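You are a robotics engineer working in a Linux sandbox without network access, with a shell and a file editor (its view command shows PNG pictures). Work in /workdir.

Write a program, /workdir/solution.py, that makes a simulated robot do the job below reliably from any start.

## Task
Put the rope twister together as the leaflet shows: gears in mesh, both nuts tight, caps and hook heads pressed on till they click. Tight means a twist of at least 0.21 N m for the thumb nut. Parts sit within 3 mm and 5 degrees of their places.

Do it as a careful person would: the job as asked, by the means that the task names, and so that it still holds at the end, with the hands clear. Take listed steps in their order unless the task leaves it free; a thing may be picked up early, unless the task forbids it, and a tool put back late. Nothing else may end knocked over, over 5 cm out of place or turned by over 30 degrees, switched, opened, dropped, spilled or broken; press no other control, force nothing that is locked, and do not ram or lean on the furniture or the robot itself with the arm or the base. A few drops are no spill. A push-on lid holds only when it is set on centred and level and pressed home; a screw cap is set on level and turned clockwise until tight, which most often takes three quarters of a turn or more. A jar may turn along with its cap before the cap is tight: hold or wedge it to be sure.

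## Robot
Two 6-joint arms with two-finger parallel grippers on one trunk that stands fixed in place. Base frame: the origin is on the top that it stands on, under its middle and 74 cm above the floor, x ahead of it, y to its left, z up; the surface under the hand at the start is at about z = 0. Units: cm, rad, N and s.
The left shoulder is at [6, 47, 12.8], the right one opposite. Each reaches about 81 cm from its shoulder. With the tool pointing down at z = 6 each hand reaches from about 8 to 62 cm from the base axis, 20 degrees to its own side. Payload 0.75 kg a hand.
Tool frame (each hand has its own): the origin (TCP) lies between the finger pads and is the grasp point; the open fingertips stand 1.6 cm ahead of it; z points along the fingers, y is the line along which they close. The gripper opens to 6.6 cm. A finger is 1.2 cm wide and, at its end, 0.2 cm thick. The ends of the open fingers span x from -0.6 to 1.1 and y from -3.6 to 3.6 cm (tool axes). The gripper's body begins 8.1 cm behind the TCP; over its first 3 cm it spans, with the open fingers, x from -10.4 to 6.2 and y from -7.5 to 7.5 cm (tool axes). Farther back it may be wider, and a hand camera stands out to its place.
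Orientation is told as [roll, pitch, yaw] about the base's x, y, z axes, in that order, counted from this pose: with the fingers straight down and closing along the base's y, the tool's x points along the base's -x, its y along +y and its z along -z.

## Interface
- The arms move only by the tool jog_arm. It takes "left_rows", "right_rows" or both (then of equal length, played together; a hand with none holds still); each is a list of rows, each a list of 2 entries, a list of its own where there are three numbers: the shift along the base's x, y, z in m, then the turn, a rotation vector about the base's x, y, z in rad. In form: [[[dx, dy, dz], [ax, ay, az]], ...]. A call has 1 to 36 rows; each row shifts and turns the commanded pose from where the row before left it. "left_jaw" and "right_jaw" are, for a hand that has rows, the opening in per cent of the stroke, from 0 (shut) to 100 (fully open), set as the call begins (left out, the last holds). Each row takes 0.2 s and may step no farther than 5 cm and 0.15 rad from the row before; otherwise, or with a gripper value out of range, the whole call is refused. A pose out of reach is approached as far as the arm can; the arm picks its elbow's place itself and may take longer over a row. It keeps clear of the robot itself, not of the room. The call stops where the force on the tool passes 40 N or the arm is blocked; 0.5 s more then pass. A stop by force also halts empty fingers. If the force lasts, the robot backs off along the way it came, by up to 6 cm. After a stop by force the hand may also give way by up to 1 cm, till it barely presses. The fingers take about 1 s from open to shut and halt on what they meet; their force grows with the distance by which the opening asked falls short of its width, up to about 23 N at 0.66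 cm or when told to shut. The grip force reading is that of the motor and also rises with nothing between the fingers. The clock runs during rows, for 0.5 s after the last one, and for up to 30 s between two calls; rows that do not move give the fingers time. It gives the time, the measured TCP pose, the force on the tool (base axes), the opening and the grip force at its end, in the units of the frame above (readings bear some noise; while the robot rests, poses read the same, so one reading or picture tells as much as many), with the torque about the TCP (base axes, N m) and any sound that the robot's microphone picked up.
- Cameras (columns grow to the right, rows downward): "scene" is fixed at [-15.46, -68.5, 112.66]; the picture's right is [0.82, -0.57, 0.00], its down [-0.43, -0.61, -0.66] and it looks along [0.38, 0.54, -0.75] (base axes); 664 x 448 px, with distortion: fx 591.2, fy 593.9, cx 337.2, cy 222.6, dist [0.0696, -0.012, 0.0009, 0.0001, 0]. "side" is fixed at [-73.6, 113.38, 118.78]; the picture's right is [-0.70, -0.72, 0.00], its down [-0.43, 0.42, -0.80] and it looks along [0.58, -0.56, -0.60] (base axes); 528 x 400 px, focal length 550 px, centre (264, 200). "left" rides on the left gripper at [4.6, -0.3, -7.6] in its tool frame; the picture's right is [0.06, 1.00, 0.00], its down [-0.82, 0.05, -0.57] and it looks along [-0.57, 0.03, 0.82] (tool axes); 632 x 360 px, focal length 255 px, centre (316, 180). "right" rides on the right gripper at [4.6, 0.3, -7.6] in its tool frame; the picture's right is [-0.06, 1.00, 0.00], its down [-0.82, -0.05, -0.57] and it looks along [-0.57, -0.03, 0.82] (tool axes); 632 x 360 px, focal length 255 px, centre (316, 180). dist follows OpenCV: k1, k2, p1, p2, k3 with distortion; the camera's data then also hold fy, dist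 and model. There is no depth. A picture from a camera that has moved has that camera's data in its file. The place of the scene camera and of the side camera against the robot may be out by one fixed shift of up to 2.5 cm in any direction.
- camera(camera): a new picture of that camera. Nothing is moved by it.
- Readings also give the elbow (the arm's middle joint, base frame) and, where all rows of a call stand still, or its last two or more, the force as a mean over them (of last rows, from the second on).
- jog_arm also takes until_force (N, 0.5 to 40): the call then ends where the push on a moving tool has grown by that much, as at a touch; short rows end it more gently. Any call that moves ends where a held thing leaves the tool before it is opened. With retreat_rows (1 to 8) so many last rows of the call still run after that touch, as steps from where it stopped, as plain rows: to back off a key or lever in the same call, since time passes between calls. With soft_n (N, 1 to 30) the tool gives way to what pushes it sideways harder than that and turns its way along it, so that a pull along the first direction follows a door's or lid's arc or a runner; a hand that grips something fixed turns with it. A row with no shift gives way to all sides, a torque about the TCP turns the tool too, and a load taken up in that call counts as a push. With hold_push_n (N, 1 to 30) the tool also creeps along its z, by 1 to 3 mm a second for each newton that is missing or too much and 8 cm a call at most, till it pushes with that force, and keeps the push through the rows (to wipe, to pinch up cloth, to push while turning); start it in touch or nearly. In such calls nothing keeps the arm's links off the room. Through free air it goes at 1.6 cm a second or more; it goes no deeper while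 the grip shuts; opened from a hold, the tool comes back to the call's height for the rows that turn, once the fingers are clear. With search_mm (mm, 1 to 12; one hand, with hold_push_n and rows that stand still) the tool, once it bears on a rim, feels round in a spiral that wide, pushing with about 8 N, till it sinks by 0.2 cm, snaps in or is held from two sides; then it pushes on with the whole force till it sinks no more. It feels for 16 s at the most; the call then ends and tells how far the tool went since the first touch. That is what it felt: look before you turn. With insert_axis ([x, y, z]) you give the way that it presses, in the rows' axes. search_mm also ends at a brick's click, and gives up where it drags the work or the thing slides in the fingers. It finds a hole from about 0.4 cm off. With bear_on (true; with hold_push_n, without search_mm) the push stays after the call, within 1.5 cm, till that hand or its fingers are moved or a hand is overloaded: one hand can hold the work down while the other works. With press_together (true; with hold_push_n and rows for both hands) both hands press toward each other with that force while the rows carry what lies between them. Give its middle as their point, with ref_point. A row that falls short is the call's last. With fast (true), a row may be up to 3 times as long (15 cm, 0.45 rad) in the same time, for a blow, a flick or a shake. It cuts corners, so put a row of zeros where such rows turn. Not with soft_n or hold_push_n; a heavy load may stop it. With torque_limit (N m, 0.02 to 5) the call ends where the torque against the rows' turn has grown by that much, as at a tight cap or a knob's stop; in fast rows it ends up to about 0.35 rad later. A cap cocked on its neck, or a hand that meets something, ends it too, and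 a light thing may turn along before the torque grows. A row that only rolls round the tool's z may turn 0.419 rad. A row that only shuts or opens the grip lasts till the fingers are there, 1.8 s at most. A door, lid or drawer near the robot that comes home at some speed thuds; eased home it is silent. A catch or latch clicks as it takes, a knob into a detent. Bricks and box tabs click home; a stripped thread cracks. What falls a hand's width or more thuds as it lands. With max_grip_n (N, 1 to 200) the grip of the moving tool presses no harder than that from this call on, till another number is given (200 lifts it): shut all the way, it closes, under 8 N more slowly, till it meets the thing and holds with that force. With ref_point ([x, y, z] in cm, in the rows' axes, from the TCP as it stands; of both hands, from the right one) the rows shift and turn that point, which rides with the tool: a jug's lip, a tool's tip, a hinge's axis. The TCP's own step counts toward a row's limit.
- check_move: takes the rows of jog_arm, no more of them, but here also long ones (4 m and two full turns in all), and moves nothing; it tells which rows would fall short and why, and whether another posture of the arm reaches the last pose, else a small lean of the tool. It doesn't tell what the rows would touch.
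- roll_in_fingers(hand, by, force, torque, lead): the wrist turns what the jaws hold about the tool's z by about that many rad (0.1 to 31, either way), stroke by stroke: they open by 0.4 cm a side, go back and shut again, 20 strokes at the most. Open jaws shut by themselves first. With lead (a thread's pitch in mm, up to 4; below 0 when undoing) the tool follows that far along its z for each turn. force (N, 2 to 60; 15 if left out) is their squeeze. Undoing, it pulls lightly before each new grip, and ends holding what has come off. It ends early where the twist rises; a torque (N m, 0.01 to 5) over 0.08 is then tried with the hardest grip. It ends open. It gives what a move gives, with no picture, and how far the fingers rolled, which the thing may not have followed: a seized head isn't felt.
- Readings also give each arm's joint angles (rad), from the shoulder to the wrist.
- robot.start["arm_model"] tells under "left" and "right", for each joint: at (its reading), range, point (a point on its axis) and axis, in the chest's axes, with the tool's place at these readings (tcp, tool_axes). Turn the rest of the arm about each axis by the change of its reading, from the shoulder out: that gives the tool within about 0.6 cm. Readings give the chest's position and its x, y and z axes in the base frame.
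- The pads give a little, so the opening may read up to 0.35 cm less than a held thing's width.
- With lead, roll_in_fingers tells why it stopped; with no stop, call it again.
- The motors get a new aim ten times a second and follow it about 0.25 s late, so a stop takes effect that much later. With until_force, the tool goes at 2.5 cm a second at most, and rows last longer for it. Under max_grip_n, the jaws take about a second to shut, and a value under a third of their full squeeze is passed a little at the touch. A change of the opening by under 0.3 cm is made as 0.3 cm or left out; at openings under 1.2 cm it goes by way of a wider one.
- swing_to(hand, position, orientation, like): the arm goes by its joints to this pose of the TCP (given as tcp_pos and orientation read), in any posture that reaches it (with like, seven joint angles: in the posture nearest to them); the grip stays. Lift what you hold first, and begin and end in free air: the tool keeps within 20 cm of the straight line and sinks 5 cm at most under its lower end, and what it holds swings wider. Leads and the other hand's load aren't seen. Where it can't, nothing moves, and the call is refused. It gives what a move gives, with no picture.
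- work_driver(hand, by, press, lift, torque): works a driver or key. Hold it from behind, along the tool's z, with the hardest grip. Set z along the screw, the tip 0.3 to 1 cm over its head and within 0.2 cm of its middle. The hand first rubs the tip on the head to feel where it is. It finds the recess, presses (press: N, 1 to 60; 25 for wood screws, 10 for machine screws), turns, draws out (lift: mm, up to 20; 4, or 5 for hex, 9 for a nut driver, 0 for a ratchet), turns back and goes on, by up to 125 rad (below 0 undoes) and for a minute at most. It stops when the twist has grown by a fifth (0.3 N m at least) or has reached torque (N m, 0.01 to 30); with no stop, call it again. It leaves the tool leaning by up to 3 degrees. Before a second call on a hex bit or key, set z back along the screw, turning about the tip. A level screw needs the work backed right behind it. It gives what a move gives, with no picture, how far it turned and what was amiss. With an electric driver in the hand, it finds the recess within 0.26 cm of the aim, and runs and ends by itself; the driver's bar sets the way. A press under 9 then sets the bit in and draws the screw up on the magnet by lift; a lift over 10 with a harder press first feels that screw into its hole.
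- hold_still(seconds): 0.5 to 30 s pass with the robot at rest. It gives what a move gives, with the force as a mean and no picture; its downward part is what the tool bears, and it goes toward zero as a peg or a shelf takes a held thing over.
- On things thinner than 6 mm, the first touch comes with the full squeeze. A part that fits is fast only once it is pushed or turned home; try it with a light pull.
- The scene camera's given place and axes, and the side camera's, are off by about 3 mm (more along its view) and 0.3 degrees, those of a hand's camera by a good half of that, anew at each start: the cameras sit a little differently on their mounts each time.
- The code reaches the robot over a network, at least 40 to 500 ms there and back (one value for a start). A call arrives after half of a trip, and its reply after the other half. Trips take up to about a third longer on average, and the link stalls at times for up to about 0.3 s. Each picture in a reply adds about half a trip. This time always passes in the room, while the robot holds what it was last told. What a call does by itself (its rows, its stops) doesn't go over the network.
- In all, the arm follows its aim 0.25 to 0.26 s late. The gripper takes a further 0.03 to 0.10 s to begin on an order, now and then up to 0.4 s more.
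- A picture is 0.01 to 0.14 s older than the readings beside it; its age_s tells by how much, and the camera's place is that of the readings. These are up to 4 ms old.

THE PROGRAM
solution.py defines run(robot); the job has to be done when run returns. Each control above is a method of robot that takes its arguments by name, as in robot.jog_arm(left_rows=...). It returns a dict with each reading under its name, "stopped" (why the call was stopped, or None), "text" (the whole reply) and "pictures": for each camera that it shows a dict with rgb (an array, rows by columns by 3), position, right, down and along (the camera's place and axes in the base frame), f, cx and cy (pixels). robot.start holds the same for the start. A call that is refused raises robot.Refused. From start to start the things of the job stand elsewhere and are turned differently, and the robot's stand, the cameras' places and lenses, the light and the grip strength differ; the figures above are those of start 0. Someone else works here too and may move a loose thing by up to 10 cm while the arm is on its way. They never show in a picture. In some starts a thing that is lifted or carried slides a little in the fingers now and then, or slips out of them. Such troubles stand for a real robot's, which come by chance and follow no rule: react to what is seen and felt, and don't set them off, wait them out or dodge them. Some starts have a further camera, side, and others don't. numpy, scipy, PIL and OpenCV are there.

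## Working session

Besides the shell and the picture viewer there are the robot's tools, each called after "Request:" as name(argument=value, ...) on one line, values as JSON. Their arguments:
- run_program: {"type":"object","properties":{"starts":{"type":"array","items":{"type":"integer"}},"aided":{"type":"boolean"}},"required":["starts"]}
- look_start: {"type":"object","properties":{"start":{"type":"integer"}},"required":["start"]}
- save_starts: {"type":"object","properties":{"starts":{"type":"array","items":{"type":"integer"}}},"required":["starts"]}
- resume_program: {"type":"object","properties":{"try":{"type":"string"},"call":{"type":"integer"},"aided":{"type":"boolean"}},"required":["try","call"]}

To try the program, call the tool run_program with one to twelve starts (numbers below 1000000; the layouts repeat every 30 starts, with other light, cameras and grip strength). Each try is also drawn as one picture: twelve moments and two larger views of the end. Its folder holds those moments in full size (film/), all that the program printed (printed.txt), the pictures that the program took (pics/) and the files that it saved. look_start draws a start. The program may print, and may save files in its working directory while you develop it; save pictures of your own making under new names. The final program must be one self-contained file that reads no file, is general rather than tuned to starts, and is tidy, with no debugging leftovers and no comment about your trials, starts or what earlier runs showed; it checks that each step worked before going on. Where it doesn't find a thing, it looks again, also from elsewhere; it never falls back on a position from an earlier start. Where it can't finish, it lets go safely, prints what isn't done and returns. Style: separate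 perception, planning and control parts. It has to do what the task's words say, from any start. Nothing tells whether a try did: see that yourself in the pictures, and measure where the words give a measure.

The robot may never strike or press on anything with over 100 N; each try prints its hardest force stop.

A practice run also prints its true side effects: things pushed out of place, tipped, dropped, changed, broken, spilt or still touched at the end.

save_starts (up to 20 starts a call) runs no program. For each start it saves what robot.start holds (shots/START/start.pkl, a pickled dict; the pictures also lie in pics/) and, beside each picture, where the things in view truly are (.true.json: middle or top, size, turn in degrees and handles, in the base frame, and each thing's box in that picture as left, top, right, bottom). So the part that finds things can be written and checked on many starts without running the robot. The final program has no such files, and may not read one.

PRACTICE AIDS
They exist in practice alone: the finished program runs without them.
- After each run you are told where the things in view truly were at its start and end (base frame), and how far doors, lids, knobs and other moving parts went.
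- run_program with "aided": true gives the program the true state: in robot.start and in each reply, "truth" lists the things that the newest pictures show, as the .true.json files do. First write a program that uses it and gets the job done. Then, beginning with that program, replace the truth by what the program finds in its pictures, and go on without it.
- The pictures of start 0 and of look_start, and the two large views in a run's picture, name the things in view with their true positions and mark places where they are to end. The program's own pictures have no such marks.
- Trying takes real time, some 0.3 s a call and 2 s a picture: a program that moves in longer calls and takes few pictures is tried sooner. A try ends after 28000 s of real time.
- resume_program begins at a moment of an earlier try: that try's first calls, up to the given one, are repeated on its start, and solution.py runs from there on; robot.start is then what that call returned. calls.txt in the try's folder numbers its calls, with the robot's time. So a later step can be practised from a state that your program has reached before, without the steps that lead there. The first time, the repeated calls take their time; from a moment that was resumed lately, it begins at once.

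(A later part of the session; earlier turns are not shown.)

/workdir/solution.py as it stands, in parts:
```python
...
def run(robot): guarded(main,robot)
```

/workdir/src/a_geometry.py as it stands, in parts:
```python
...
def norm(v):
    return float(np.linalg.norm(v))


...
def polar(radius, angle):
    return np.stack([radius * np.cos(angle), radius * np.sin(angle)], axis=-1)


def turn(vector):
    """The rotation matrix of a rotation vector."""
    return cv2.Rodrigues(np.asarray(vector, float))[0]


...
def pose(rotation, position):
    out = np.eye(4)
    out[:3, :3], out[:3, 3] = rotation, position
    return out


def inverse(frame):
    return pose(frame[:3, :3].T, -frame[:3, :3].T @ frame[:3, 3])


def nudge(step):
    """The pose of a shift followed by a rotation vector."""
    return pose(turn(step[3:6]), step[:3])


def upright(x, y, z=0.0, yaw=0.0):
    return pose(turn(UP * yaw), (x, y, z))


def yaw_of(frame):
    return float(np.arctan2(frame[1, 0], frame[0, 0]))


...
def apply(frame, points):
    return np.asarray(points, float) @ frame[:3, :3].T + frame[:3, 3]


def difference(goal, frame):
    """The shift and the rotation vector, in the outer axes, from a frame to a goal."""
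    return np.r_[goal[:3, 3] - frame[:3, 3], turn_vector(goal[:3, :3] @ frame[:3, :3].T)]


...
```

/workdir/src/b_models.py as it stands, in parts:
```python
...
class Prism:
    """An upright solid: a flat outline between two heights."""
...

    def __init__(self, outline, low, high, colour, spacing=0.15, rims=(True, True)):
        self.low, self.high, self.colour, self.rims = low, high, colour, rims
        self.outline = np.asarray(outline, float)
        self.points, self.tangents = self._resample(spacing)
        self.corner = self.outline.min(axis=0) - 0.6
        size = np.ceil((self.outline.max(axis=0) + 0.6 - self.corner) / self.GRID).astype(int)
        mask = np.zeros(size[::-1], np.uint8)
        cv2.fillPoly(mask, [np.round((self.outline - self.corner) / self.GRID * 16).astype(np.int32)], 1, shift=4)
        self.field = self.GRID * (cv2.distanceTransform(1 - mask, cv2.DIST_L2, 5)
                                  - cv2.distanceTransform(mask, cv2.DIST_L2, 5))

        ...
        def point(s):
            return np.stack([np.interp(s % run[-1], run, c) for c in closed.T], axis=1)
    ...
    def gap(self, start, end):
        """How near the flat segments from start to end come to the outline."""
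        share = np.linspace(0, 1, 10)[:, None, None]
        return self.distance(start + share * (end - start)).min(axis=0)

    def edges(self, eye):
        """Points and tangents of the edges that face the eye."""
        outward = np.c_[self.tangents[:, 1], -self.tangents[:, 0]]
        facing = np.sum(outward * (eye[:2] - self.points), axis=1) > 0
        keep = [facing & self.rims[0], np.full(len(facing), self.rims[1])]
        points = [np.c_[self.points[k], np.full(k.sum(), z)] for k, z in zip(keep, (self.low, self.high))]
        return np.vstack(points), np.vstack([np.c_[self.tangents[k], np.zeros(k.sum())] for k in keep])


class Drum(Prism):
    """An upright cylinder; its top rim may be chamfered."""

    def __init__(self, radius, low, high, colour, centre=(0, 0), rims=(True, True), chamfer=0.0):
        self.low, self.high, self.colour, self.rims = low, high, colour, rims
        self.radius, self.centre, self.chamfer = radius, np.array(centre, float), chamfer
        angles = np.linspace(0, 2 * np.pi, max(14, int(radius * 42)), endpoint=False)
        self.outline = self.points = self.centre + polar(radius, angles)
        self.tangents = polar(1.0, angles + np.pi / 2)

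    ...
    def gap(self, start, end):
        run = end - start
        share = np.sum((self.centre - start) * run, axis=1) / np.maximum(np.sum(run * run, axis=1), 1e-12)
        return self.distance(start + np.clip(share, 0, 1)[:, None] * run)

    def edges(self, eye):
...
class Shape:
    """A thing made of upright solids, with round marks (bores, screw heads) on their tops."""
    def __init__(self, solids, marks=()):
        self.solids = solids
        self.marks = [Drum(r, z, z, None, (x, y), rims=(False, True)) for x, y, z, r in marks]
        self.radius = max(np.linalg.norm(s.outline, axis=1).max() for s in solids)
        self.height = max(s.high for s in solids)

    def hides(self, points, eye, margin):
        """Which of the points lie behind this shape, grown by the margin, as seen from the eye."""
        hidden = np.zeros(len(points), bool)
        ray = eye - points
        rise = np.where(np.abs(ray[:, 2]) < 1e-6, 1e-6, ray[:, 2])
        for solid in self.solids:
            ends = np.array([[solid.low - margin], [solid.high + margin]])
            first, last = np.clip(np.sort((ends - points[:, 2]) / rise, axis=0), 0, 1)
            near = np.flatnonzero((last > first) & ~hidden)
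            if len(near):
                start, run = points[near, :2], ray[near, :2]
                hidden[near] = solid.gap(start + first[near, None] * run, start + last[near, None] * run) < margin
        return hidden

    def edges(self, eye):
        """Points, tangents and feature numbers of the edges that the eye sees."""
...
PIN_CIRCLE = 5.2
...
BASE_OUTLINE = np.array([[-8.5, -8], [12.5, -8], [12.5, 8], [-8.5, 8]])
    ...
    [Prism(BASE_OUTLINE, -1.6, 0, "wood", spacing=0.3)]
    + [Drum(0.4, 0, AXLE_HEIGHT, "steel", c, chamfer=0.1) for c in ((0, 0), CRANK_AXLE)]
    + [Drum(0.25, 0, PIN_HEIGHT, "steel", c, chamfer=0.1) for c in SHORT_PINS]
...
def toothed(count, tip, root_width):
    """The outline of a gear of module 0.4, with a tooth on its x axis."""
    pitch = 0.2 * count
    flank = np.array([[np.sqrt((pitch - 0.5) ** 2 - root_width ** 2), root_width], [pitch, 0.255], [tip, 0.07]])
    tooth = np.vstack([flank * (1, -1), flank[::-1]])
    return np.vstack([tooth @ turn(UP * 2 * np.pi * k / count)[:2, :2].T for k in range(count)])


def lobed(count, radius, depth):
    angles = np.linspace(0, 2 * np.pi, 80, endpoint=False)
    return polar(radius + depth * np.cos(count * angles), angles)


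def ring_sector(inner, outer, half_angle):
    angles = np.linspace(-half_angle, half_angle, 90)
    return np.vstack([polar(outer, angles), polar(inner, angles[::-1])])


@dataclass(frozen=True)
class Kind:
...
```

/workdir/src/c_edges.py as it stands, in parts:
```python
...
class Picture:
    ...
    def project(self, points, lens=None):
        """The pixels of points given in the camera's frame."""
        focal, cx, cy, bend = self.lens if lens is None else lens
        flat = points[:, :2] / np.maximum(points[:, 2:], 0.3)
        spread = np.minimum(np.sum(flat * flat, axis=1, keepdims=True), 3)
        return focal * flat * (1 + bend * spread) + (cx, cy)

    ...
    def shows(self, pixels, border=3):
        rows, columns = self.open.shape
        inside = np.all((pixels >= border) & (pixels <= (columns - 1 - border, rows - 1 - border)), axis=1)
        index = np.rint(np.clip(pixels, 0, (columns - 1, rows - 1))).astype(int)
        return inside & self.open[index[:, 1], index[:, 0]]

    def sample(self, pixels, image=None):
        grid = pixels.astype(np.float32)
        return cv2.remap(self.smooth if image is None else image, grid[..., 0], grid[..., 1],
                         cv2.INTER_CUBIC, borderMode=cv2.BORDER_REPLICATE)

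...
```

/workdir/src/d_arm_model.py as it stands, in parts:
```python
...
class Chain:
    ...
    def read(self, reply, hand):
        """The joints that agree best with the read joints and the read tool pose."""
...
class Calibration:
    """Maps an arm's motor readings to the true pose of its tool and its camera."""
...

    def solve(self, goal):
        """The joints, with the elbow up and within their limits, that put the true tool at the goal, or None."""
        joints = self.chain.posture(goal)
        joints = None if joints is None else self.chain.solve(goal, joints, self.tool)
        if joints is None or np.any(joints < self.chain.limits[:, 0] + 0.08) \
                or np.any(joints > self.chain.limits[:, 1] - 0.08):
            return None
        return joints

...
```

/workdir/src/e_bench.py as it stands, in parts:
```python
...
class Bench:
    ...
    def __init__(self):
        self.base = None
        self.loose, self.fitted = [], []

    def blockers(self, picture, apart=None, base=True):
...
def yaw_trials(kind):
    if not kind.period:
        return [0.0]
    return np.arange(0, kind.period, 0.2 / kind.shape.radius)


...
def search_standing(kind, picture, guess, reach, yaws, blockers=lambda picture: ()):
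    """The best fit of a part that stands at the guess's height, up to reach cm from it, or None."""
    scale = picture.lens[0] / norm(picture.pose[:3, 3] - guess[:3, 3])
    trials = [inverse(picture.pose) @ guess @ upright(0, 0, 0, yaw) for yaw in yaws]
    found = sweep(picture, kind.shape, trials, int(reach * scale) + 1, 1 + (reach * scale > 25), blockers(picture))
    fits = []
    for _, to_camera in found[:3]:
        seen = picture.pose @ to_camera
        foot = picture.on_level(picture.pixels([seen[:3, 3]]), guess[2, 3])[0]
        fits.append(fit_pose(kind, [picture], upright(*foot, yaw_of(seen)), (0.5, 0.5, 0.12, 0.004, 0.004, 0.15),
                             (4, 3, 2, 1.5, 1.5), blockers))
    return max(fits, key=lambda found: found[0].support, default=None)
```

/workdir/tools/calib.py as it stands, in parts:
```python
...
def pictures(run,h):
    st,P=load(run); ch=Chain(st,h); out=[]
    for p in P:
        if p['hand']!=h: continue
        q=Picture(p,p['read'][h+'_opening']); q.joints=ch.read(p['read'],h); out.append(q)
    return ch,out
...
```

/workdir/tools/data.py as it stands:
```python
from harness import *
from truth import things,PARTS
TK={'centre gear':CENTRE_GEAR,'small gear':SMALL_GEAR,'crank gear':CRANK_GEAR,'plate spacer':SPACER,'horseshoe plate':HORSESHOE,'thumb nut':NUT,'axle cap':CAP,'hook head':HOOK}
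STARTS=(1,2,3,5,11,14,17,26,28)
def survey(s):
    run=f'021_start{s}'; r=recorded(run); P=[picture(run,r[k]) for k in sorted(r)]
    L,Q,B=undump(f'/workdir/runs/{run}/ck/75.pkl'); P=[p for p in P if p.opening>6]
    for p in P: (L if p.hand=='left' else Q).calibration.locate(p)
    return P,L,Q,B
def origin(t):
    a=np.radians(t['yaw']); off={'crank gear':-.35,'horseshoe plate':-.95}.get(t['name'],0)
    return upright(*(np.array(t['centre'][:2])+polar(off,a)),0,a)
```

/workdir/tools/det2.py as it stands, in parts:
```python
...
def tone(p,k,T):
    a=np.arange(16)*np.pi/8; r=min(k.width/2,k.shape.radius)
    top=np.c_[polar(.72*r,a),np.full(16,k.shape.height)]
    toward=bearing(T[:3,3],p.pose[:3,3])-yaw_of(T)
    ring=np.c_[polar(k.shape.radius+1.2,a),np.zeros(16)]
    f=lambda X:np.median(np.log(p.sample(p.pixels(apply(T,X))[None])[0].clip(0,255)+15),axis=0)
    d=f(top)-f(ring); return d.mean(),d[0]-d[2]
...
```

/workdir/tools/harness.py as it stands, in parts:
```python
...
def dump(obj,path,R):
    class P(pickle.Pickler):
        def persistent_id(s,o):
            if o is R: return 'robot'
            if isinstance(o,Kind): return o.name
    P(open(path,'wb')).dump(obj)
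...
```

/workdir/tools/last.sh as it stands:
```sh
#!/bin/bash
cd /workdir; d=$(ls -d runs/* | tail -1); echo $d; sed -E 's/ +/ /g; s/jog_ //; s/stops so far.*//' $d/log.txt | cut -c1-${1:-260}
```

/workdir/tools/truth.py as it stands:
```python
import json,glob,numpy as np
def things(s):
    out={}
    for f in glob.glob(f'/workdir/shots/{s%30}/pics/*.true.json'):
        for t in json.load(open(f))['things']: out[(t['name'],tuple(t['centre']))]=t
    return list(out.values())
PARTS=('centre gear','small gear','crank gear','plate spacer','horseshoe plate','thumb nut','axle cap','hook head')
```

```bash
cd /workdir; python3 - <<'E'
s=open('src/b_models.py').read()
a=s.index('@dataclass(frozen=True)')
s=s[:a]+'''@dataclass(frozen=True, eq=False)
class Kind:
    """A kind of part. It looks the same after a turn by its period (0: after any turn).

    The fingers close on it over its width, with their tips at the grip point. Its top is lighter
    and yellower than the table by amounts within the two ranges of its tone."""
    name: str
    count: int
    shape: Shape
    width: float
    grip: tuple
    period: float = 0.0
    teeth: int = 0
    height: float = 0.0
    tone: tuple = ((-9, 9), (-9, 9))

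    @property
    def top(self):
        return self.height or self.shape.height


CENTRE_GEAR = Kind("centre gear", 1, Shape(
    [Prism(toothed(18, 3.93, 0.31), 0.17, 1.17), Drum(1.19, 1.17, 3.4, chamfer=0.06)], [(0, 0, 3.4, 0.42)]),
    width=2.4, grip=(0, 0, 1.55), period=2 * np.pi / 18, teeth=18)
SMALL_GEAR = Kind("small gear", 3, Shape(
    [Prism(toothed(8, 1.95, 0.24), 0.17, 1.17, spacing=0.1), Drum(0.6, 1.17, 4.0, chamfer=0.15)]),
    width=1.2, grip=(0, 0, 1.7), period=2 * np.pi / 8, teeth=8)
CRANK_GEAR = Kind("crank gear", 1, Shape(
    [Prism(toothed(16, 3.53, 0.31), 0.17, 1.17), Drum(1.14, 1.17, 3.4, chamfer=0.05),
     Prism([[0.8, -0.73], [4.15, -0.73], [4.15, 0.73], [0.8, 0.73]], 2.55, 3.35),
     Drum(0.84, 3.35, 6.4, (3.42, 0), chamfer=0.3)], [(0, 0, 3.4, 0.43)]),
    width=2.3, grip=(0, 0, 1.55), period=2 * np.pi, teeth=16)
SPACER = Kind("spacer", 2, Shape([Drum(0.89, 0, 1.3)], [(0, 0, 1.3, 0.44)]),
              width=1.8, grip=(0, 0, 0.3), tone=((-0.12, 9), (-9, 0.18)))
HORSESHOE = Kind("horseshoe plate", 1, Shape(
    [Prism(ring_sector(3.7, 6.7, 2.375), 0, 1.0, spacing=0.25)],
    [(*polar(PIN_CIRCLE, k * np.pi / 3), 1.0, 0.44 if k % 2 else 0.635) for k in range(-2, 3)]),
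    width=3.0, grip=(PIN_CIRCLE, 0, 0.25), period=2 * np.pi)
NUT = Kind("thumb nut", 2, Shape(
    [Prism(lobed(5, 1.29, 0.135), 0.5, 1.8, spacing=0.12), Drum(0.9, 0, 0.5, rims=(True, False))],
    [(0, 0, 1.8, 0.38)]), width=2.8, grip=(0, 0, 0.45), period=2 * np.pi / 5)
CAP = Kind("axle cap", 2, Shape([Drum(0.88, 0, 1.55)]),
           width=1.8, grip=(0, 0, 0.35), tone=((-9, -0.12), (-9, 0.18)))
HOOK = Kind("hook head", 3, Shape([Drum(0.98, 0, 2.05, chamfer=0.05)]),
            width=2.0, grip=(0, 0, 0.45), height=4.1, tone=((-0.3, 9), (0.06, 9)))
KINDS = (CENTRE_GEAR, SMALL_GEAR, CRANK_GEAR, SPACER, HORSESHOE, NUT, CAP, HOOK)

LEAFLET_WIDTH, LEAFLET_DEPTH, LEAFLET_HEIGHT, LEAFLET_SLOPE = 42.0, 19.5, 26.5, 2.0


@dataclass(eq=False)
class Thing:
    kind: Kind
    pose: np.ndarray

    @property
    def xy(self):
        return self.pose[:2, 3]
'''
s=s.replace('def __init__(self, outline, low, high, colour, spacing','def __init__(self, outline, low, high, spacing').replace('def __init__(self, radius, low, high, colour, centre','def __init__(self, radius, low, high, centre')
s=s.replace('self.low, self.high, self.colour, self.rims = low, high, colour, rims','self.low, self.high, self.rims = low, high, rims')
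s=s.replace('Drum(r, z, z, None, (x, y)','Drum(r, z, z, (x, y)').replace(' "wood",','').replace(' "steel",','')
open('src/b_models.py','w').write(s)

s=open('src/d_arm_model.py').read()
s=s.replace('''    def solve(self, goal):
        """The joints, with the elbow up''','''    def anchor(self):
        """Moves the frame so that this arm's foot stands where it is meant to. Returns that move."""
        foot, stand = upright(*self.chain.shoulder[:2]), nudge(self.x[self.STAND])
        back = inverse(upright(*stand[:2, 3], 0, yaw_of(stand)))
        change = difference(back @ stand, np.eye(4)) - self.x[self.STAND]
        self.x[self.STAND] += change
        self.expected[self.STAND] += change
        return foot @ back @ inverse(foot)

    def solve(self, goal):
        """The joints, with the elbow up''')
open('src/d_arm_model.py','w').write(s)
E
cat > src/f_parts.py <<'E'


class TableMap:
    """How little each spot of the table looks like bare table, as voted by several pictures."""

    CELL, CORNER, SIZE = 0.25, np.array([-6.0, -36.0]), (312, 384)
    XY = CORNER + CELL * np.moveaxis(np.indices(SIZE), 0, -1)

    def __init__(self, pictures, base):
        self.on_base = self.inside(base, BASE_OUTLINE[0] - 0.3, BASE_OUTLINE[2] + 0.3)
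        votes, self.seen = np.zeros(self.SIZE), np.zeros(self.SIZE)
        for picture in pictures:
            odd, weight = self.vote(picture)
            votes, self.seen = votes + odd * weight, self.seen + weight
        self.odd = (votes / (self.seen + 0.02)).astype(np.float32)

    @classmethod
    def inside(cls, frame, low, high):
        """Which cells lie in a rectangle that is given in a frame."""
        local = (cls.XY - frame[:2, 3]) @ frame[:2, :2]
        return np.all((local > low) & (local < high), axis=-1)

    @classmethod
    def cells(cls, xy):
        index = np.rint(np.clip((xy - cls.CORNER) / cls.CELL, 0, np.array(cls.SIZE) - 1)).astype(int)
        return index[..., 0], index[..., 1]

    def vote(self, picture):
        points = np.c_[self.XY.reshape(-1, 2), np.full(self.on_base.size, 0.6)]
        weight = picture.quality(points).reshape(self.SIZE)
        if np.sum(weight[~self.on_base] > 0.1) < 100:
            return 0.0, 0.0
        pixels = picture.pixels(points).reshape(*self.SIZE, 2)
        colour = np.log(picture.smooth + 15)
        light = colour.mean(axis=2)
        chroma = picture.sample(pixels, colour - light[..., None])
        chroma -= np.median(chroma[(weight > 0.1) & ~self.on_base], axis=0)
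        levels = np.clip((light - 2.7) * 87, 0, 255).astype(np.uint8)
        contrast = cv2.morphologyEx(cv2.absdiff(levels, cv2.medianBlur(levels, 51)), cv2.MORPH_CLOSE, np.ones((5, 5)))
        odd = np.maximum(np.linalg.norm(chroma, axis=2) / 0.1, picture.sample(pixels, contrast) / 10) - 0.45
        return np.clip(odd, 0, 1), weight

    def contrast(self, within, around):
        """By how much the cells under one mask stand out from those under another, at each cell."""
        kernel = (within / within.sum() - around / around.sum()).astype(np.float32)
        return cv2.filter2D(self.odd, -1, kernel, borderType=cv2.BORDER_CONSTANT)

    def spots(self, inner, outer):
        """The middles of whatever looks like a ring or disc with these radii, clearest first."""
        span = int((outer + 2.2) / self.CELL)
        radius = self.CELL * np.hypot(*np.mgrid[-span:span + 1, -span:span + 1])
        around = (radius > outer + 1.0) & (radius < outer + 2.0) | (radius < inner - 0.8)
        score = self.contrast((radius >= inner) & (radius <= outer), around)
        peaks = (score >= cv2.dilate(score, np.ones((span + 1,) * 2, np.uint8))) & (score > 0.2) & ~self.on_base
        return self.XY[peaks][np.argsort(-score[peaks])]

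    def find_leaflet(self):
        """The frame at the middle of the leaflet's foot, with x pointing into it, or None."""
        span = int((LEAFLET_WIDTH / 2 + 4) / self.CELL)
        offsets = self.CELL * np.moveaxis(np.mgrid[-span:span + 1, -span:span + 1], 0, -1)
        found = []
        for yaw in np.linspace(-0.15, 0.15, 11):
            depth, aside = np.moveaxis(offsets @ turn(UP * yaw)[:2, :2], -1, 0)
            beyond = np.maximum(-depth, np.abs(aside) - LEAFLET_WIDTH / 2)
            near = depth < 6
            score = self.contrast(near & (beyond < 0.3) & (beyond > -0.7), near & (beyond > 1.2) & (beyond < 2.5))
            score[self.on_base] = 0
            found.append((score.max(), upright(*self.XY.reshape(-1, 2)[score.argmax()], 0, yaw)))
        score, frame = max(found, key=lambda trial: trial[0])
        return frame if score > 0.45 else None


SIZE_CLASSES = (((3.7, 6.7), (HORSESHOE,)),
                ((0.0, 3.4), (CENTRE_GEAR, CRANK_GEAR)),
                ((0.0, 1.0), (SMALL_GEAR, NUT, HOOK, SPACER, CAP)))


def best_views(pictures, xy, radius, count):
    """The pictures that show most of a disc on the table best."""
    rim = np.c_[xy + polar(radius, np.arange(12) * np.pi / 6), np.ones(12)]
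    qualities = [picture.quality(rim) for picture in pictures]
    merits = [q.mean() * np.mean(q > 0) ** 3 * (np.mean(q > 0) > 0.45) for q in qualities]
    return [pictures[i] for i in np.argsort(merits)[::-1][:count] if merits[i] > 0.02]


def has_tone(kind, picture, placed):
    """Whether the top of a part that stands there has its kind's colour."""
    angles = np.arange(16) * np.pi / 8
    top, table = (np.median(np.log(np.maximum(picture.sample(picture.pixels(apply(
        placed, np.c_[polar(radius, angles), np.full(16, z)]))[None])[0], 0) + 15), axis=0)
        for radius, z in ((0.36 * kind.width, kind.shape.height), (kind.shape.radius + 1.2, 0)))
    change = top - table
    return all(low < value < high for value, (low, high) in zip((change.mean(), change[0] - change[2]), kind.tone))


def recognise(kinds, views, xy, blockers):
    """The score and the thing that explain best what stands near a spot."""
    def scored(kind, picture, guess, reach, yaws):
        found = search_standing(kind, picture, guess, reach, yaws, blockers)
        if found is None:
            return 0.0, guess
        return found[0].support - 0.25 * (not has_tone(kind, picture, found[1])), found[1]

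    first = [(*scored(kind, views[0], upright(*xy), 1.4, yaw_trials(kind)), kind) for kind in kinds]
    results = []
    for score, placed, kind in sorted(first, key=lambda trial: -trial[0])[:2]:
        standing = upright(*placed[:2, 3], 0, yaw_of(placed))
        others = [scored(kind, view, standing, 0.5, [0.0])[0] for view in views[1:] if score > 0.35]
        results.append((np.mean([score, max(others, default=score - 0.05)]), Thing(kind, standing)))
    return max(results, key=lambda result: result[0])


def find_parts(pictures, table, bench):
    """Scores and things for the parts that the pictures show standing on the table."""
    found = []
    for (inner, outer), kinds in SIZE_CLASSES:
        for xy in table.spots(inner, outer):
            views = best_views(pictures, xy, outer + 0.6, 3)
            if views and bench.may_hold_part(xy) and not any(thing.covers(xy, 0.6) for _, thing in found):
                score, thing = recognise(kinds, views, xy, bench.blockers)
                if score > 0.55 and not any(other.covers(thing.xy, 0.6) for _, other in found):
                    found.append((score, thing))
    return sorted(found, key=lambda result: -result[0])
E
python3 - <<'E'
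s=open('/workdir/src/c_edges.py').read()
s=s.replace('''    def sample(self, pixels''','''    def quality(self, points):
        """How well the picture shows each point: 1 from near and steeply above, 0 if not at all."""
        seen_from, ray = apply(inverse(self.pose), points), self.pose[:3, 3] - points
        distance = np.linalg.norm(ray, axis=1)
        shown = self.shows(self.project(seen_from)) & (seen_from[:, 2] > 3)
        return shown * np.clip((ray[:, 2] / distance - 0.5) / 0.3, 0, 1) * np.minimum(25 / distance, 1) ** 3

    def sample(self, pixels''')
open('/workdir/src/c_edges.py','w').write(s)
s=open('/workdir/src/b_models.py').read()
s+='''
    def covers(self, xy, margin=0.0):
        """Whether a spot lies under the thing, seen from above."""
        local = apply(inverse(self.pose), [*xy, 0])[:2]
        return min(solid.distance(local) for solid in self.kind.shape.solids) < margin
'''
open('/workdir/src/b_models.py','w').write(s)
s=open('/workdir/src/e_bench.py').read()
s=s.replace('''        self.base = None
        self.loose, self.fitted = [], []
''','''        self.base = self.leaflet = None
        self.loose, self.fitted = [], []

    def may_hold_part(self, xy):
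        if self.leaflet is None:
            return True
        depth, aside, _ = apply(inverse(self.leaflet), [*xy, 0])
        return depth < 0 or abs(aside) > LEAFLET_WIDTH / 2
''')
open('/workdir/src/e_bench.py','w').write(s)
E
cd tools; cat > det3.py <<'E'
from data import *
out={}
for s in STARTS:
    P,L,Q,B=survey(s); t0=time.time(); M=TableMap(P,B.base); B.leaflet=M.find_leaflet(); t1=time.time(); F=find_parts(P,M,B); t2=time.time()
    W=L.calibration.anchor(); T=[t for t in things(s) if t['name'] in PARTS]; msg=[]; good=[]; es=[]
    for sc,th in F:
        xy=(W@th.pose)[:2,3]; m=[t for t in T if TK[t['name']] is th.kind and norm(xy-t['centre'][:2])<1.5]
        if m: T.remove(m[0]); good.append((sc,th,m[0])); es.append(xy-m[0]['centre'][:2])
        else: msg.append('FALSE %s %.2f %s'%(th.kind.name,sc,xy.round()))
    out[s]=[(th.kind.name,th.pose) for _,th,_ in good]
    print(s,'t %.1f %.1f'%(t1-t0,t2-t1),'leaflet',None if B.leaflet is None else (W@B.leaflet)[:2,3].round(1),'off',np.median(es,0).round(1),'low',[(g[1].kind.name[:5],round(float(g[0]),2)) for g in good[-3:]],msg,['MISS %s %s'%(t['name'],t['centre']) for t in T])
pickle.dump(out,open('/workdir/tmp/found.pkl','wb'))
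E
time python3 det3.py
```

```text
1 t 1.2 32.4 leaflet [51.1 16.7] off [-0.7 -0.6] low [('crank', 0.9), ('hook ', 0.89), ('axle ', 0.84)] ['FALSE horseshoe plate 0.95 [42. 44.]', 'FALSE thumb nut 0.62 [ 55. -35.]', 'FALSE thumb nut 0.62 [ 26. -35.]', 'FALSE thumb nut 0.61 [ 42. -24.]', 'FALSE hook head 0.57 [ 24. -27.]', 'FALSE thumb nut 0.56 [ 33. -35.]'] ['MISS horseshoe plate [42.1, 45.4, 0.5]']
2 t 1.2 29.1 leaflet [52.2 13.8] off [0.6 0.6] low [('axle ', 0.92), ('axle ', 0.84), ('hook ', 0.81)] ['FALSE spacer 0.56 [ 45. -35.]', 'FALSE thumb nut 0.56 [31. 58.]', 'FALSE thumb nut 0.55 [ 44. -28.]'] []
3 t 1.3 36.6 leaflet [47.2 18.4] off [0.8 0.3] low [('hook ', 0.84), ('space', 0.83), ('axle ', 0.73)] ['FALSE axle cap 0.99 [53. -8.]', 'FALSE thumb nut 0.68 [ 50. -35.]', 'FALSE spacer 0.68 [ 53. -35.]', 'FALSE hook head 0.67 [ 36. -34.]', 'FALSE hook head 0.66 [ 22. -27.]', 'FALSE spacer 0.65 [ 67. -38.]', 'FALSE thumb nut 0.64 [ 39. -23.]', 'FALSE hook head 0.62 [ 43. -23.]', 'FALSE thumb nut 0.62 [ 55. -35.]', 'FALSE axle cap 0.61 [-3. -2.]', 'FALSE hook head 0.59 [ 27. -22.]', 'FALSE hook head 0.58 [ 24. -34.]', 'FALSE thumb nut 0.56 [-1. -4.]', 'FALSE thumb nut 0.55 [ 40. -29.]'] ['MISS axle cap [51.9, -9.2, 0.8]']
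5 t 1.2 29.4 leaflet [52.8  8.6] off [0.5 0.7] low [('centr', 0.93), ('hook ', 0.92), ('axle ', 0.91)] ['FALSE small gear 0.97 [ 53. -18.]', 'FALSE thumb nut 0.97 [40. -3.]', 'FALSE small gear 0.95 [ 41. -13.]', 'FALSE crank gear 0.92 [ 21. -11.]', 'FALSE hook head 0.92 [49.  9.]', 'FALSE axle cap 0.63 [-3. -2.]', 'FALSE hook head 0.59 [ 44. -27.]', 'FALSE hook head 0.57 [ 45. -34.]', 'FALSE hook head 0.56 [ 47. -27.]'] ['MISS crank gear [18.8, -11.7, 3.2]', 'MISS small gear [51.2, -19.8, 2.0]', 'MISS small gear [39.4, -14.4, 2.0]', 'MISS hook head [47.7, 7.9, 2.1]', 'MISS thumb nut [38.1, -4.1, 0.9]']
11 t 1.3 31.6 leaflet [51.8 13.8] off [0.3 0.5] low [('space', 0.92), ('crank', 0.92), ('hook ', 0.85)] ['FALSE horseshoe plate 0.98 [49. 49.]', 'FALSE hook head 0.65 [ 33. -27.]', 'FALSE thumb nut 0.64 [-1. -4.]', 'FALSE thumb nut 0.62 [ 44. -27.]', 'FALSE hook head 0.62 [ 47. -27.]', 'FALSE axle cap 0.61 [-4. -2.]', 'FALSE thumb nut 0.59 [ 27. -31.]'] ['MISS horseshoe plate [49.6, 46.7, 0.5]']
14 t 1.3 29.7 leaflet [51.5 18.2] off [0.  0.3] low [('axle ', 0.87), ('axle ', 0.86), ('hook ', 0.82)] ['FALSE thumb nut 0.60 [ 57. -35.]', 'FALSE hook head 0.60 [ 26. -25.]', 'FALSE hook head 0.57 [ 40. -34.]', 'FALSE thumb nut 0.57 [53. 34.]'] []
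17 t 1.3 29.5 leaflet [51.1  5.8] off [ 0.  -0.4] low [('crank', 0.92), ('space', 0.88), ('axle ', 0.86)] ['FALSE hook head 0.59 [ 43. -35.]', 'FALSE thumb nut 0.57 [ 43. -29.]', 'FALSE hook head 0.56 [ 25. -31.]'] []
26 t 1.3 37.1 leaflet [50.6 13.9] off [1.  0.5] low [('small', 0.94), ('hook ', 0.93), ('space', 0.83)] ['FALSE thumb nut 0.97 [ 40. -14.]', 'FALSE hook head 0.97 [47.  6.]', 'FALSE small gear 0.96 [ 50. -12.]', 'FALSE axle cap 0.95 [36.  2.]', 'FALSE thumb nut 0.94 [ 32. -19.]', 'FALSE crank gear 0.90 [24. -7.]', 'FALSE axle cap 0.87 [41. -4.]', 'FALSE hook head 0.58 [ 27. -31.]', 'FALSE hook head 0.56 [ 45. -34.]'] ['MISS crank gear [22.6, -7.0, 3.2]', 'MISS small gear [48.1, -12.9, 2.0]', 'MISS hook head [45.6, 5.4, 2.1]', 'MISS thumb nut [30.5, -20.0, 0.9]', 'MISS axle cap [39.1, -4.7, 0.8]', 'MISS thumb nut [38.3, -14.5, 0.9]', 'MISS axle cap [34.1, 1.2, 0.8]']
28 t 1.4 36.5 leaflet [50.2 13.9] off [0.3 0.6] low [('axle ', 0.9), ('crank', 0.87), ('axle ', 0.86)] [] []
real	5m6.740s
user	5m7.171s
sys	0m0.472s
```

```bash
cd /workdir/tools; cat > prof.py <<'E'
from data import *
import cProfile,pstats
P,L,Q,B=survey(2); M=TableMap(P,B.base); B.leaflet=M.find_leaflet()
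print([len(M.spots(*c[0])) for c in SIZE_CLASSES])
cProfile.run('find_parts(P,M,B)','/tmp/pr'); pstats.Stats('/tmp/pr').sort_stats('cumtime').print_stats(16)
E
python3 prof.py | cut -c1-130 | grep -v '^$'
```

```text
[18, 39, 100]
Thu Dec 24 07:46:48 2026    /tmp/pr
         23760815 function calls in 43.636 seconds
   Ordered by: cumulative time
   List reduced from 235 to 16 due to restriction <16>
   ncalls  tottime  percall  cumtime  percall filename:lineno(function)
        1    0.000    0.000   43.639   43.639 {built-in method builtins.exec}
        1    0.000    0.000   43.639   43.639 <string>:1(<module>)
        1    0.002    0.002   43.639   43.639 /workdir/src/f_parts.py:113(find_parts)
      104    0.007    0.000   43.083    0.414 /workdir/src/f_parts.py:96(recognise)
      529    0.010    0.000   43.056    0.081 /workdir/src/f_parts.py:98(scored)
      529    0.068    0.000   42.836    0.081 /workdir/src/e_bench.py:81(search_standing)
    12132    0.619    0.000   30.479    0.003 /workdir/src/c_edges.py:121(visible_edges)
      529    3.921    0.007   27.599    0.052 /workdir/src/c_edges.py:147(sweep)
    24264    4.220    0.000   16.954    0.001 /workdir/src/b_models.py:103(hides)
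    12132    0.340    0.000   14.901    0.001 /workdir/src/b_models.py:117(edges)
      917    0.010    0.000   14.881    0.016 /workdir/src/e_bench.py:74(fit_pose)
      917    0.506    0.001   14.836    0.016 /workdir/src/c_edges.py:184(fit_edges)
     4585    0.082    0.000   11.458    0.002 /workdir/src/c_edges.py:137(match)
    34468    0.804    0.000    7.364    0.000 /workdir/src/b_models.py:74(edges)
    48330    1.419    0.000    6.791    0.000 /workdir/src/b_models.py:47(edges)
    96746    1.331    0.000    4.949    0.000 /workdir/src/b_models.py:69(gap)
```

```bash
cd /workdir; python3 - <<'E'
s=open('src/b_models.py').read()
a=s.index('        hidden = np.zeros(len(points), bool)'); b=s.index('    def edges(self, eye):\n        """Points, tangents and feature')
s=s[:a]+'''        hidden = np.zeros(len(points), bool)
        ray = eye - points
        rise = np.where(np.abs(ray[:, 2]) < 1e-6, 1e-6, ray[:, 2])
        levels = self.levels[..., None] + [[-margin], [margin]]
        shares = np.clip(np.sort((levels - points[:, 2]) / rise, axis=1), 0, 1)
        ends = points[:, :2] + shares[..., None] * ray[:, :2]
        near = (shares[:, 1] > shares[:, 0]) & np.all(
            (ends.max(axis=1) > self.boxes[:, :1] - margin) & (ends.min(axis=1) < self.boxes[:, 1:] + margin), axis=2)
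        for i in np.flatnonzero(near.any(axis=1)):
            hidden[near[i]] |= self.solids[i].gap(*ends[i][:, near[i]]) < margin
        return hidden

'''+s[b:]
s=s.replace('''        self.height = max(s.high for s in solids)
''','''        self.height = max(s.high for s in solids)
        self.levels = np.array([(s.low, s.high) for s in solids])
        self.boxes = np.array([(s.outline.min(axis=0), s.outline.max(axis=0)) for s in solids])
''')
open('src/b_models.py','w').write(s)
s=open('src/f_parts.py').read()
a=s.index('def find_parts')
s=s[:a]+'''def find_parts(pictures, table, bench, wanted):
    """The parts that the pictures show standing on the table, as many of each kind as are wanted at most."""
    found = []
    for (inner, outer), kinds in SIZE_CLASSES:
        for xy in table.spots(inner, outer):
            sure = [thing.kind for score, thing in found if score > 0.8]
            if all(sure.count(kind) >= wanted[kind] for kind in kinds):
                break
            views = best_views(pictures, xy, outer + 0.6, 3)
            if views and bench.is_free(xy) and not any(thing.covers(xy, 0.6) for _, thing in found):
                score, thing = recognise(kinds, views, xy, bench.blockers)
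                if score > 0.66 and not any(other.covers(thing.xy, 0.6) for _, other in found):
                    found.append((score, thing))
    found.sort(key=lambda result: -result[0])
    return [thing for kind in KINDS for thing in [thing for _, thing in found if thing.kind is kind][:wanted[kind]]]
'''
s=s.replace("& (score > 0.2) &","& (score > 0.3) &")
open('src/f_parts.py','w').write(s)
s=open('src/e_bench.py').read()
s=s.replace('may_hold_part','is_free').replace("for _, to_camera in found[:3]:\n        seen","for score, to_camera in found[:3]:\n        if score < 0.93 * found[0][0]:\n            break\n        seen")
open('src/e_bench.py','w').write(s)
E
cd tools; cat > det3.py <<'E'
from data import *
out={}
for s in STARTS:
    P,L,Q,B=survey(s); t0=time.time(); M=TableMap(P,B.base); B.leaflet=M.find_leaflet(); t1=time.time(); F=find_parts(P,M,B,{k:k.count for k in KINDS}); t2=time.time()
    W=L.calibration.anchor(); T=[t for t in things(s) if t['name'] in PARTS]; msg=[]; good=[]; es=[]
    for th in F:
        xy=(W@th.pose)[:2,3]; m=[t for t in T if TK[t['name']] is th.kind and norm(xy-t['centre'][:2])<3]
        if m: T.remove(m[0]); good.append(th); es.append(xy-m[0]['centre'][:2])
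        else: msg.append('FALSE %s %s'%(th.kind.name,xy.round()))
    out[s]=[(th.kind.name,th.pose) for th in good]
    print(s,'t %.1f %.1f'%(t1-t0,t2-t1),msg,['MISS %s %s'%(t['name'],t['centre']) for t in T])
pickle.dump(out,open('/workdir/tmp/found.pkl','wb'))
E
time python3 det3.py
```

```text
1 t 1.5 4.9 [] []
2 t 1.2 3.3 [] []
3 t 1.6 9.6 [] []
5 t 1.2 3.4 [] []
11 t 1.2 3.6 [] []
14 t 1.2 3.6 [] []
17 t 1.4 3.3 [] []
26 t 1.2 5.7 [] []
28 t 1.4 3.4 [] []
real	0m55.993s
user	0m56.584s
sys	0m0.560s
```

```bash
cd /workdir
grep -E '^(J6|\[\()|torque' runs/018_start0/log.txt | sed -E 's/ +/ /g; s/stops so far.*//' | cut -c1-210 | tail -26; grep -n 'pick' runs/015_start0/solution.py
```

```text
J6 2.832 M -0.02 F [2.6, -2.1, 0.1] op 4.31 [-0.11 0.07 2.31] [ -1. -25. -1. -7. -9. 18.] 
[('centr', 3.5, -44.0), ('thumb', 5.4, -117.0)]
# 373 t616 jog_ l 19 [-0. -0.01 0. ] {'torque_limit': 0.12} -> [38.81, 17.27, 6.43] F [-1.5, 0.5, 0.1] op 2.81 
J6 -2.795 M 0.02 F [-1.5, 0.5, 0.1] op 2.81 [-0.05 0.04 2.22] [ -1. -25. -4. -7. -4. -5.] 
J6 2.838 M 0.01 F [-3.4, 2.3, -2.6] op 4.31 [-0.1 0.03 2.28] [ -3. -25. -2. -3. -9. 12.] 
[('centr', 3.5, -44.0), ('thumb', 5.3, -79.0)]
# 379 t632 jog_ l 36 [ 0. -0.01 0. ] {'torque_limit': 0.12} -> [38.83, 17.27, 6.46] F [2.5, -2.2, 1.2] op 2.74 
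# 380 t633 jog_ l 2 [-0. 0. -0.] {'torque_limit': 0.12} -> [38.83, 17.27, 6.46] F [-1.5, 2.0, 0.1] op 2.74 
J6 -2.794 M 0.07 F [-1.5, 2.0, 0.1] op 2.74 [-0.01 0.04 2.25] [ -1. -22. -7. -6. -2. -6.] 
J6 2.836 M 0.0 F [-1.8, 1.6, -1.3] op 4.34 [-0.01 0.03 2.42] [ -0. -22. -1. -7. -11. 14.] 
[('centr', 3.5, -44.0), ('thumb', 5.1, -40.0)]
# 386 t651 jog_ l 36 [ 0. -0.01 0. ] {'torque_limit': 0.12} -> [38.96, 17.29, 6.49] F [-0.8, 0.9, -0.5] op 2.74 
# 387 t652 jog_ l 2 [-0. 0. -0.] {'torque_limit': 0.12} -> [38.96, 17.26, 6.49] F [-4.8, 3.9, -1.8] op 2.74 
J6 -2.794 M 0.04 F [-4.8, 3.9, -1.8] op 2.74 [0.1 0.02 2.28] [ 1. -16. -7. -6. 0. -6.] 
J6 2.838 M -0.04 F [-0.4, 0.3, 1.4] op 4.34 [ 0.04 -0.09 2.49] [ -2. -16. 0. -5. -10. 12.] 
[('centr', 3.5, -44.0), ('thumb', 5.0, -5.0)]
# 393 t663 jog_ l 36 [ 0. -0.01 0. ] {'torque_limit': 0.12} -> [38.57, 17.19, 6.6] F [-3.6, 2.1, -0.4] op 2.74 stopped in row 14 (left hand): the torque grew by the amount asked; the commanded pose is now the m
J6 0.964 M -0.12 F [-3.6, 2.1, -0.4] op 2.74 [-0.25 -0.05 2.44] [0. 0. 0. 0. 0. 0.] stopped in row 14 (left hand): the torque grew by the amount asked; the commanded pose is now the measured one
J6 0.967 M 0.17 F [1.7, -2.2, 2.4] op 2.74 [-0.26 -0.06 2.44] [ -0. 0. -0. 0. 0. -33.] 
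J6 0.935 M 0.26 F [0.8, -1.0, 2.2] op 2.74 [-0.25 -0.05 2.44] [ 2. -0. -0. -5. -0. -31.] 
J6 0.91 M 0.31 F [0.0, -1.2, 2.8] op 2.74 [-0.27 -0.03 2.43] [ 2. 0. -0. -4. -1. -36.] 
J6 0.879 M 0.28 F [-4.0, 2.1, 0.6] op 2.74 [-0.28 -0.04 2.43] [ 2. 0. -1. -4. -1. -35.] 
J6 0.849 M 0.3 F [-3.9, 2.3, 1.1] op 2.74 [-0.3 -0.04 2.43] [ 2. 0. -1. -5. -1. -36.] 
J6 0.817 M 0.34 F [-2.4, 2.6, 1.2] op 2.74 [-0.33 -0.04 2.43] [ 3. 0. -1. -10. -2. -33.] 
J6 0.787 M 0.28 F [-2.9, 2.3, 0.0] op 2.74 [-0.36 -0.04 2.43] [ 3. 0. -1. -10. -4. -33.] 
J6 0.742 M 0.1 F [-7.0, 5.6, -1.6] op 2.72 [-0.4 0.01 2.44] [ 3. -0. -0. -9. -8. -19.] 
5:    x.pick(L,NUT,(21,6.5)); c=STUDS[0]; T=x.seat(c,2.3,np.arctan2(c[1],c[0])+np.pi+1.2)
```

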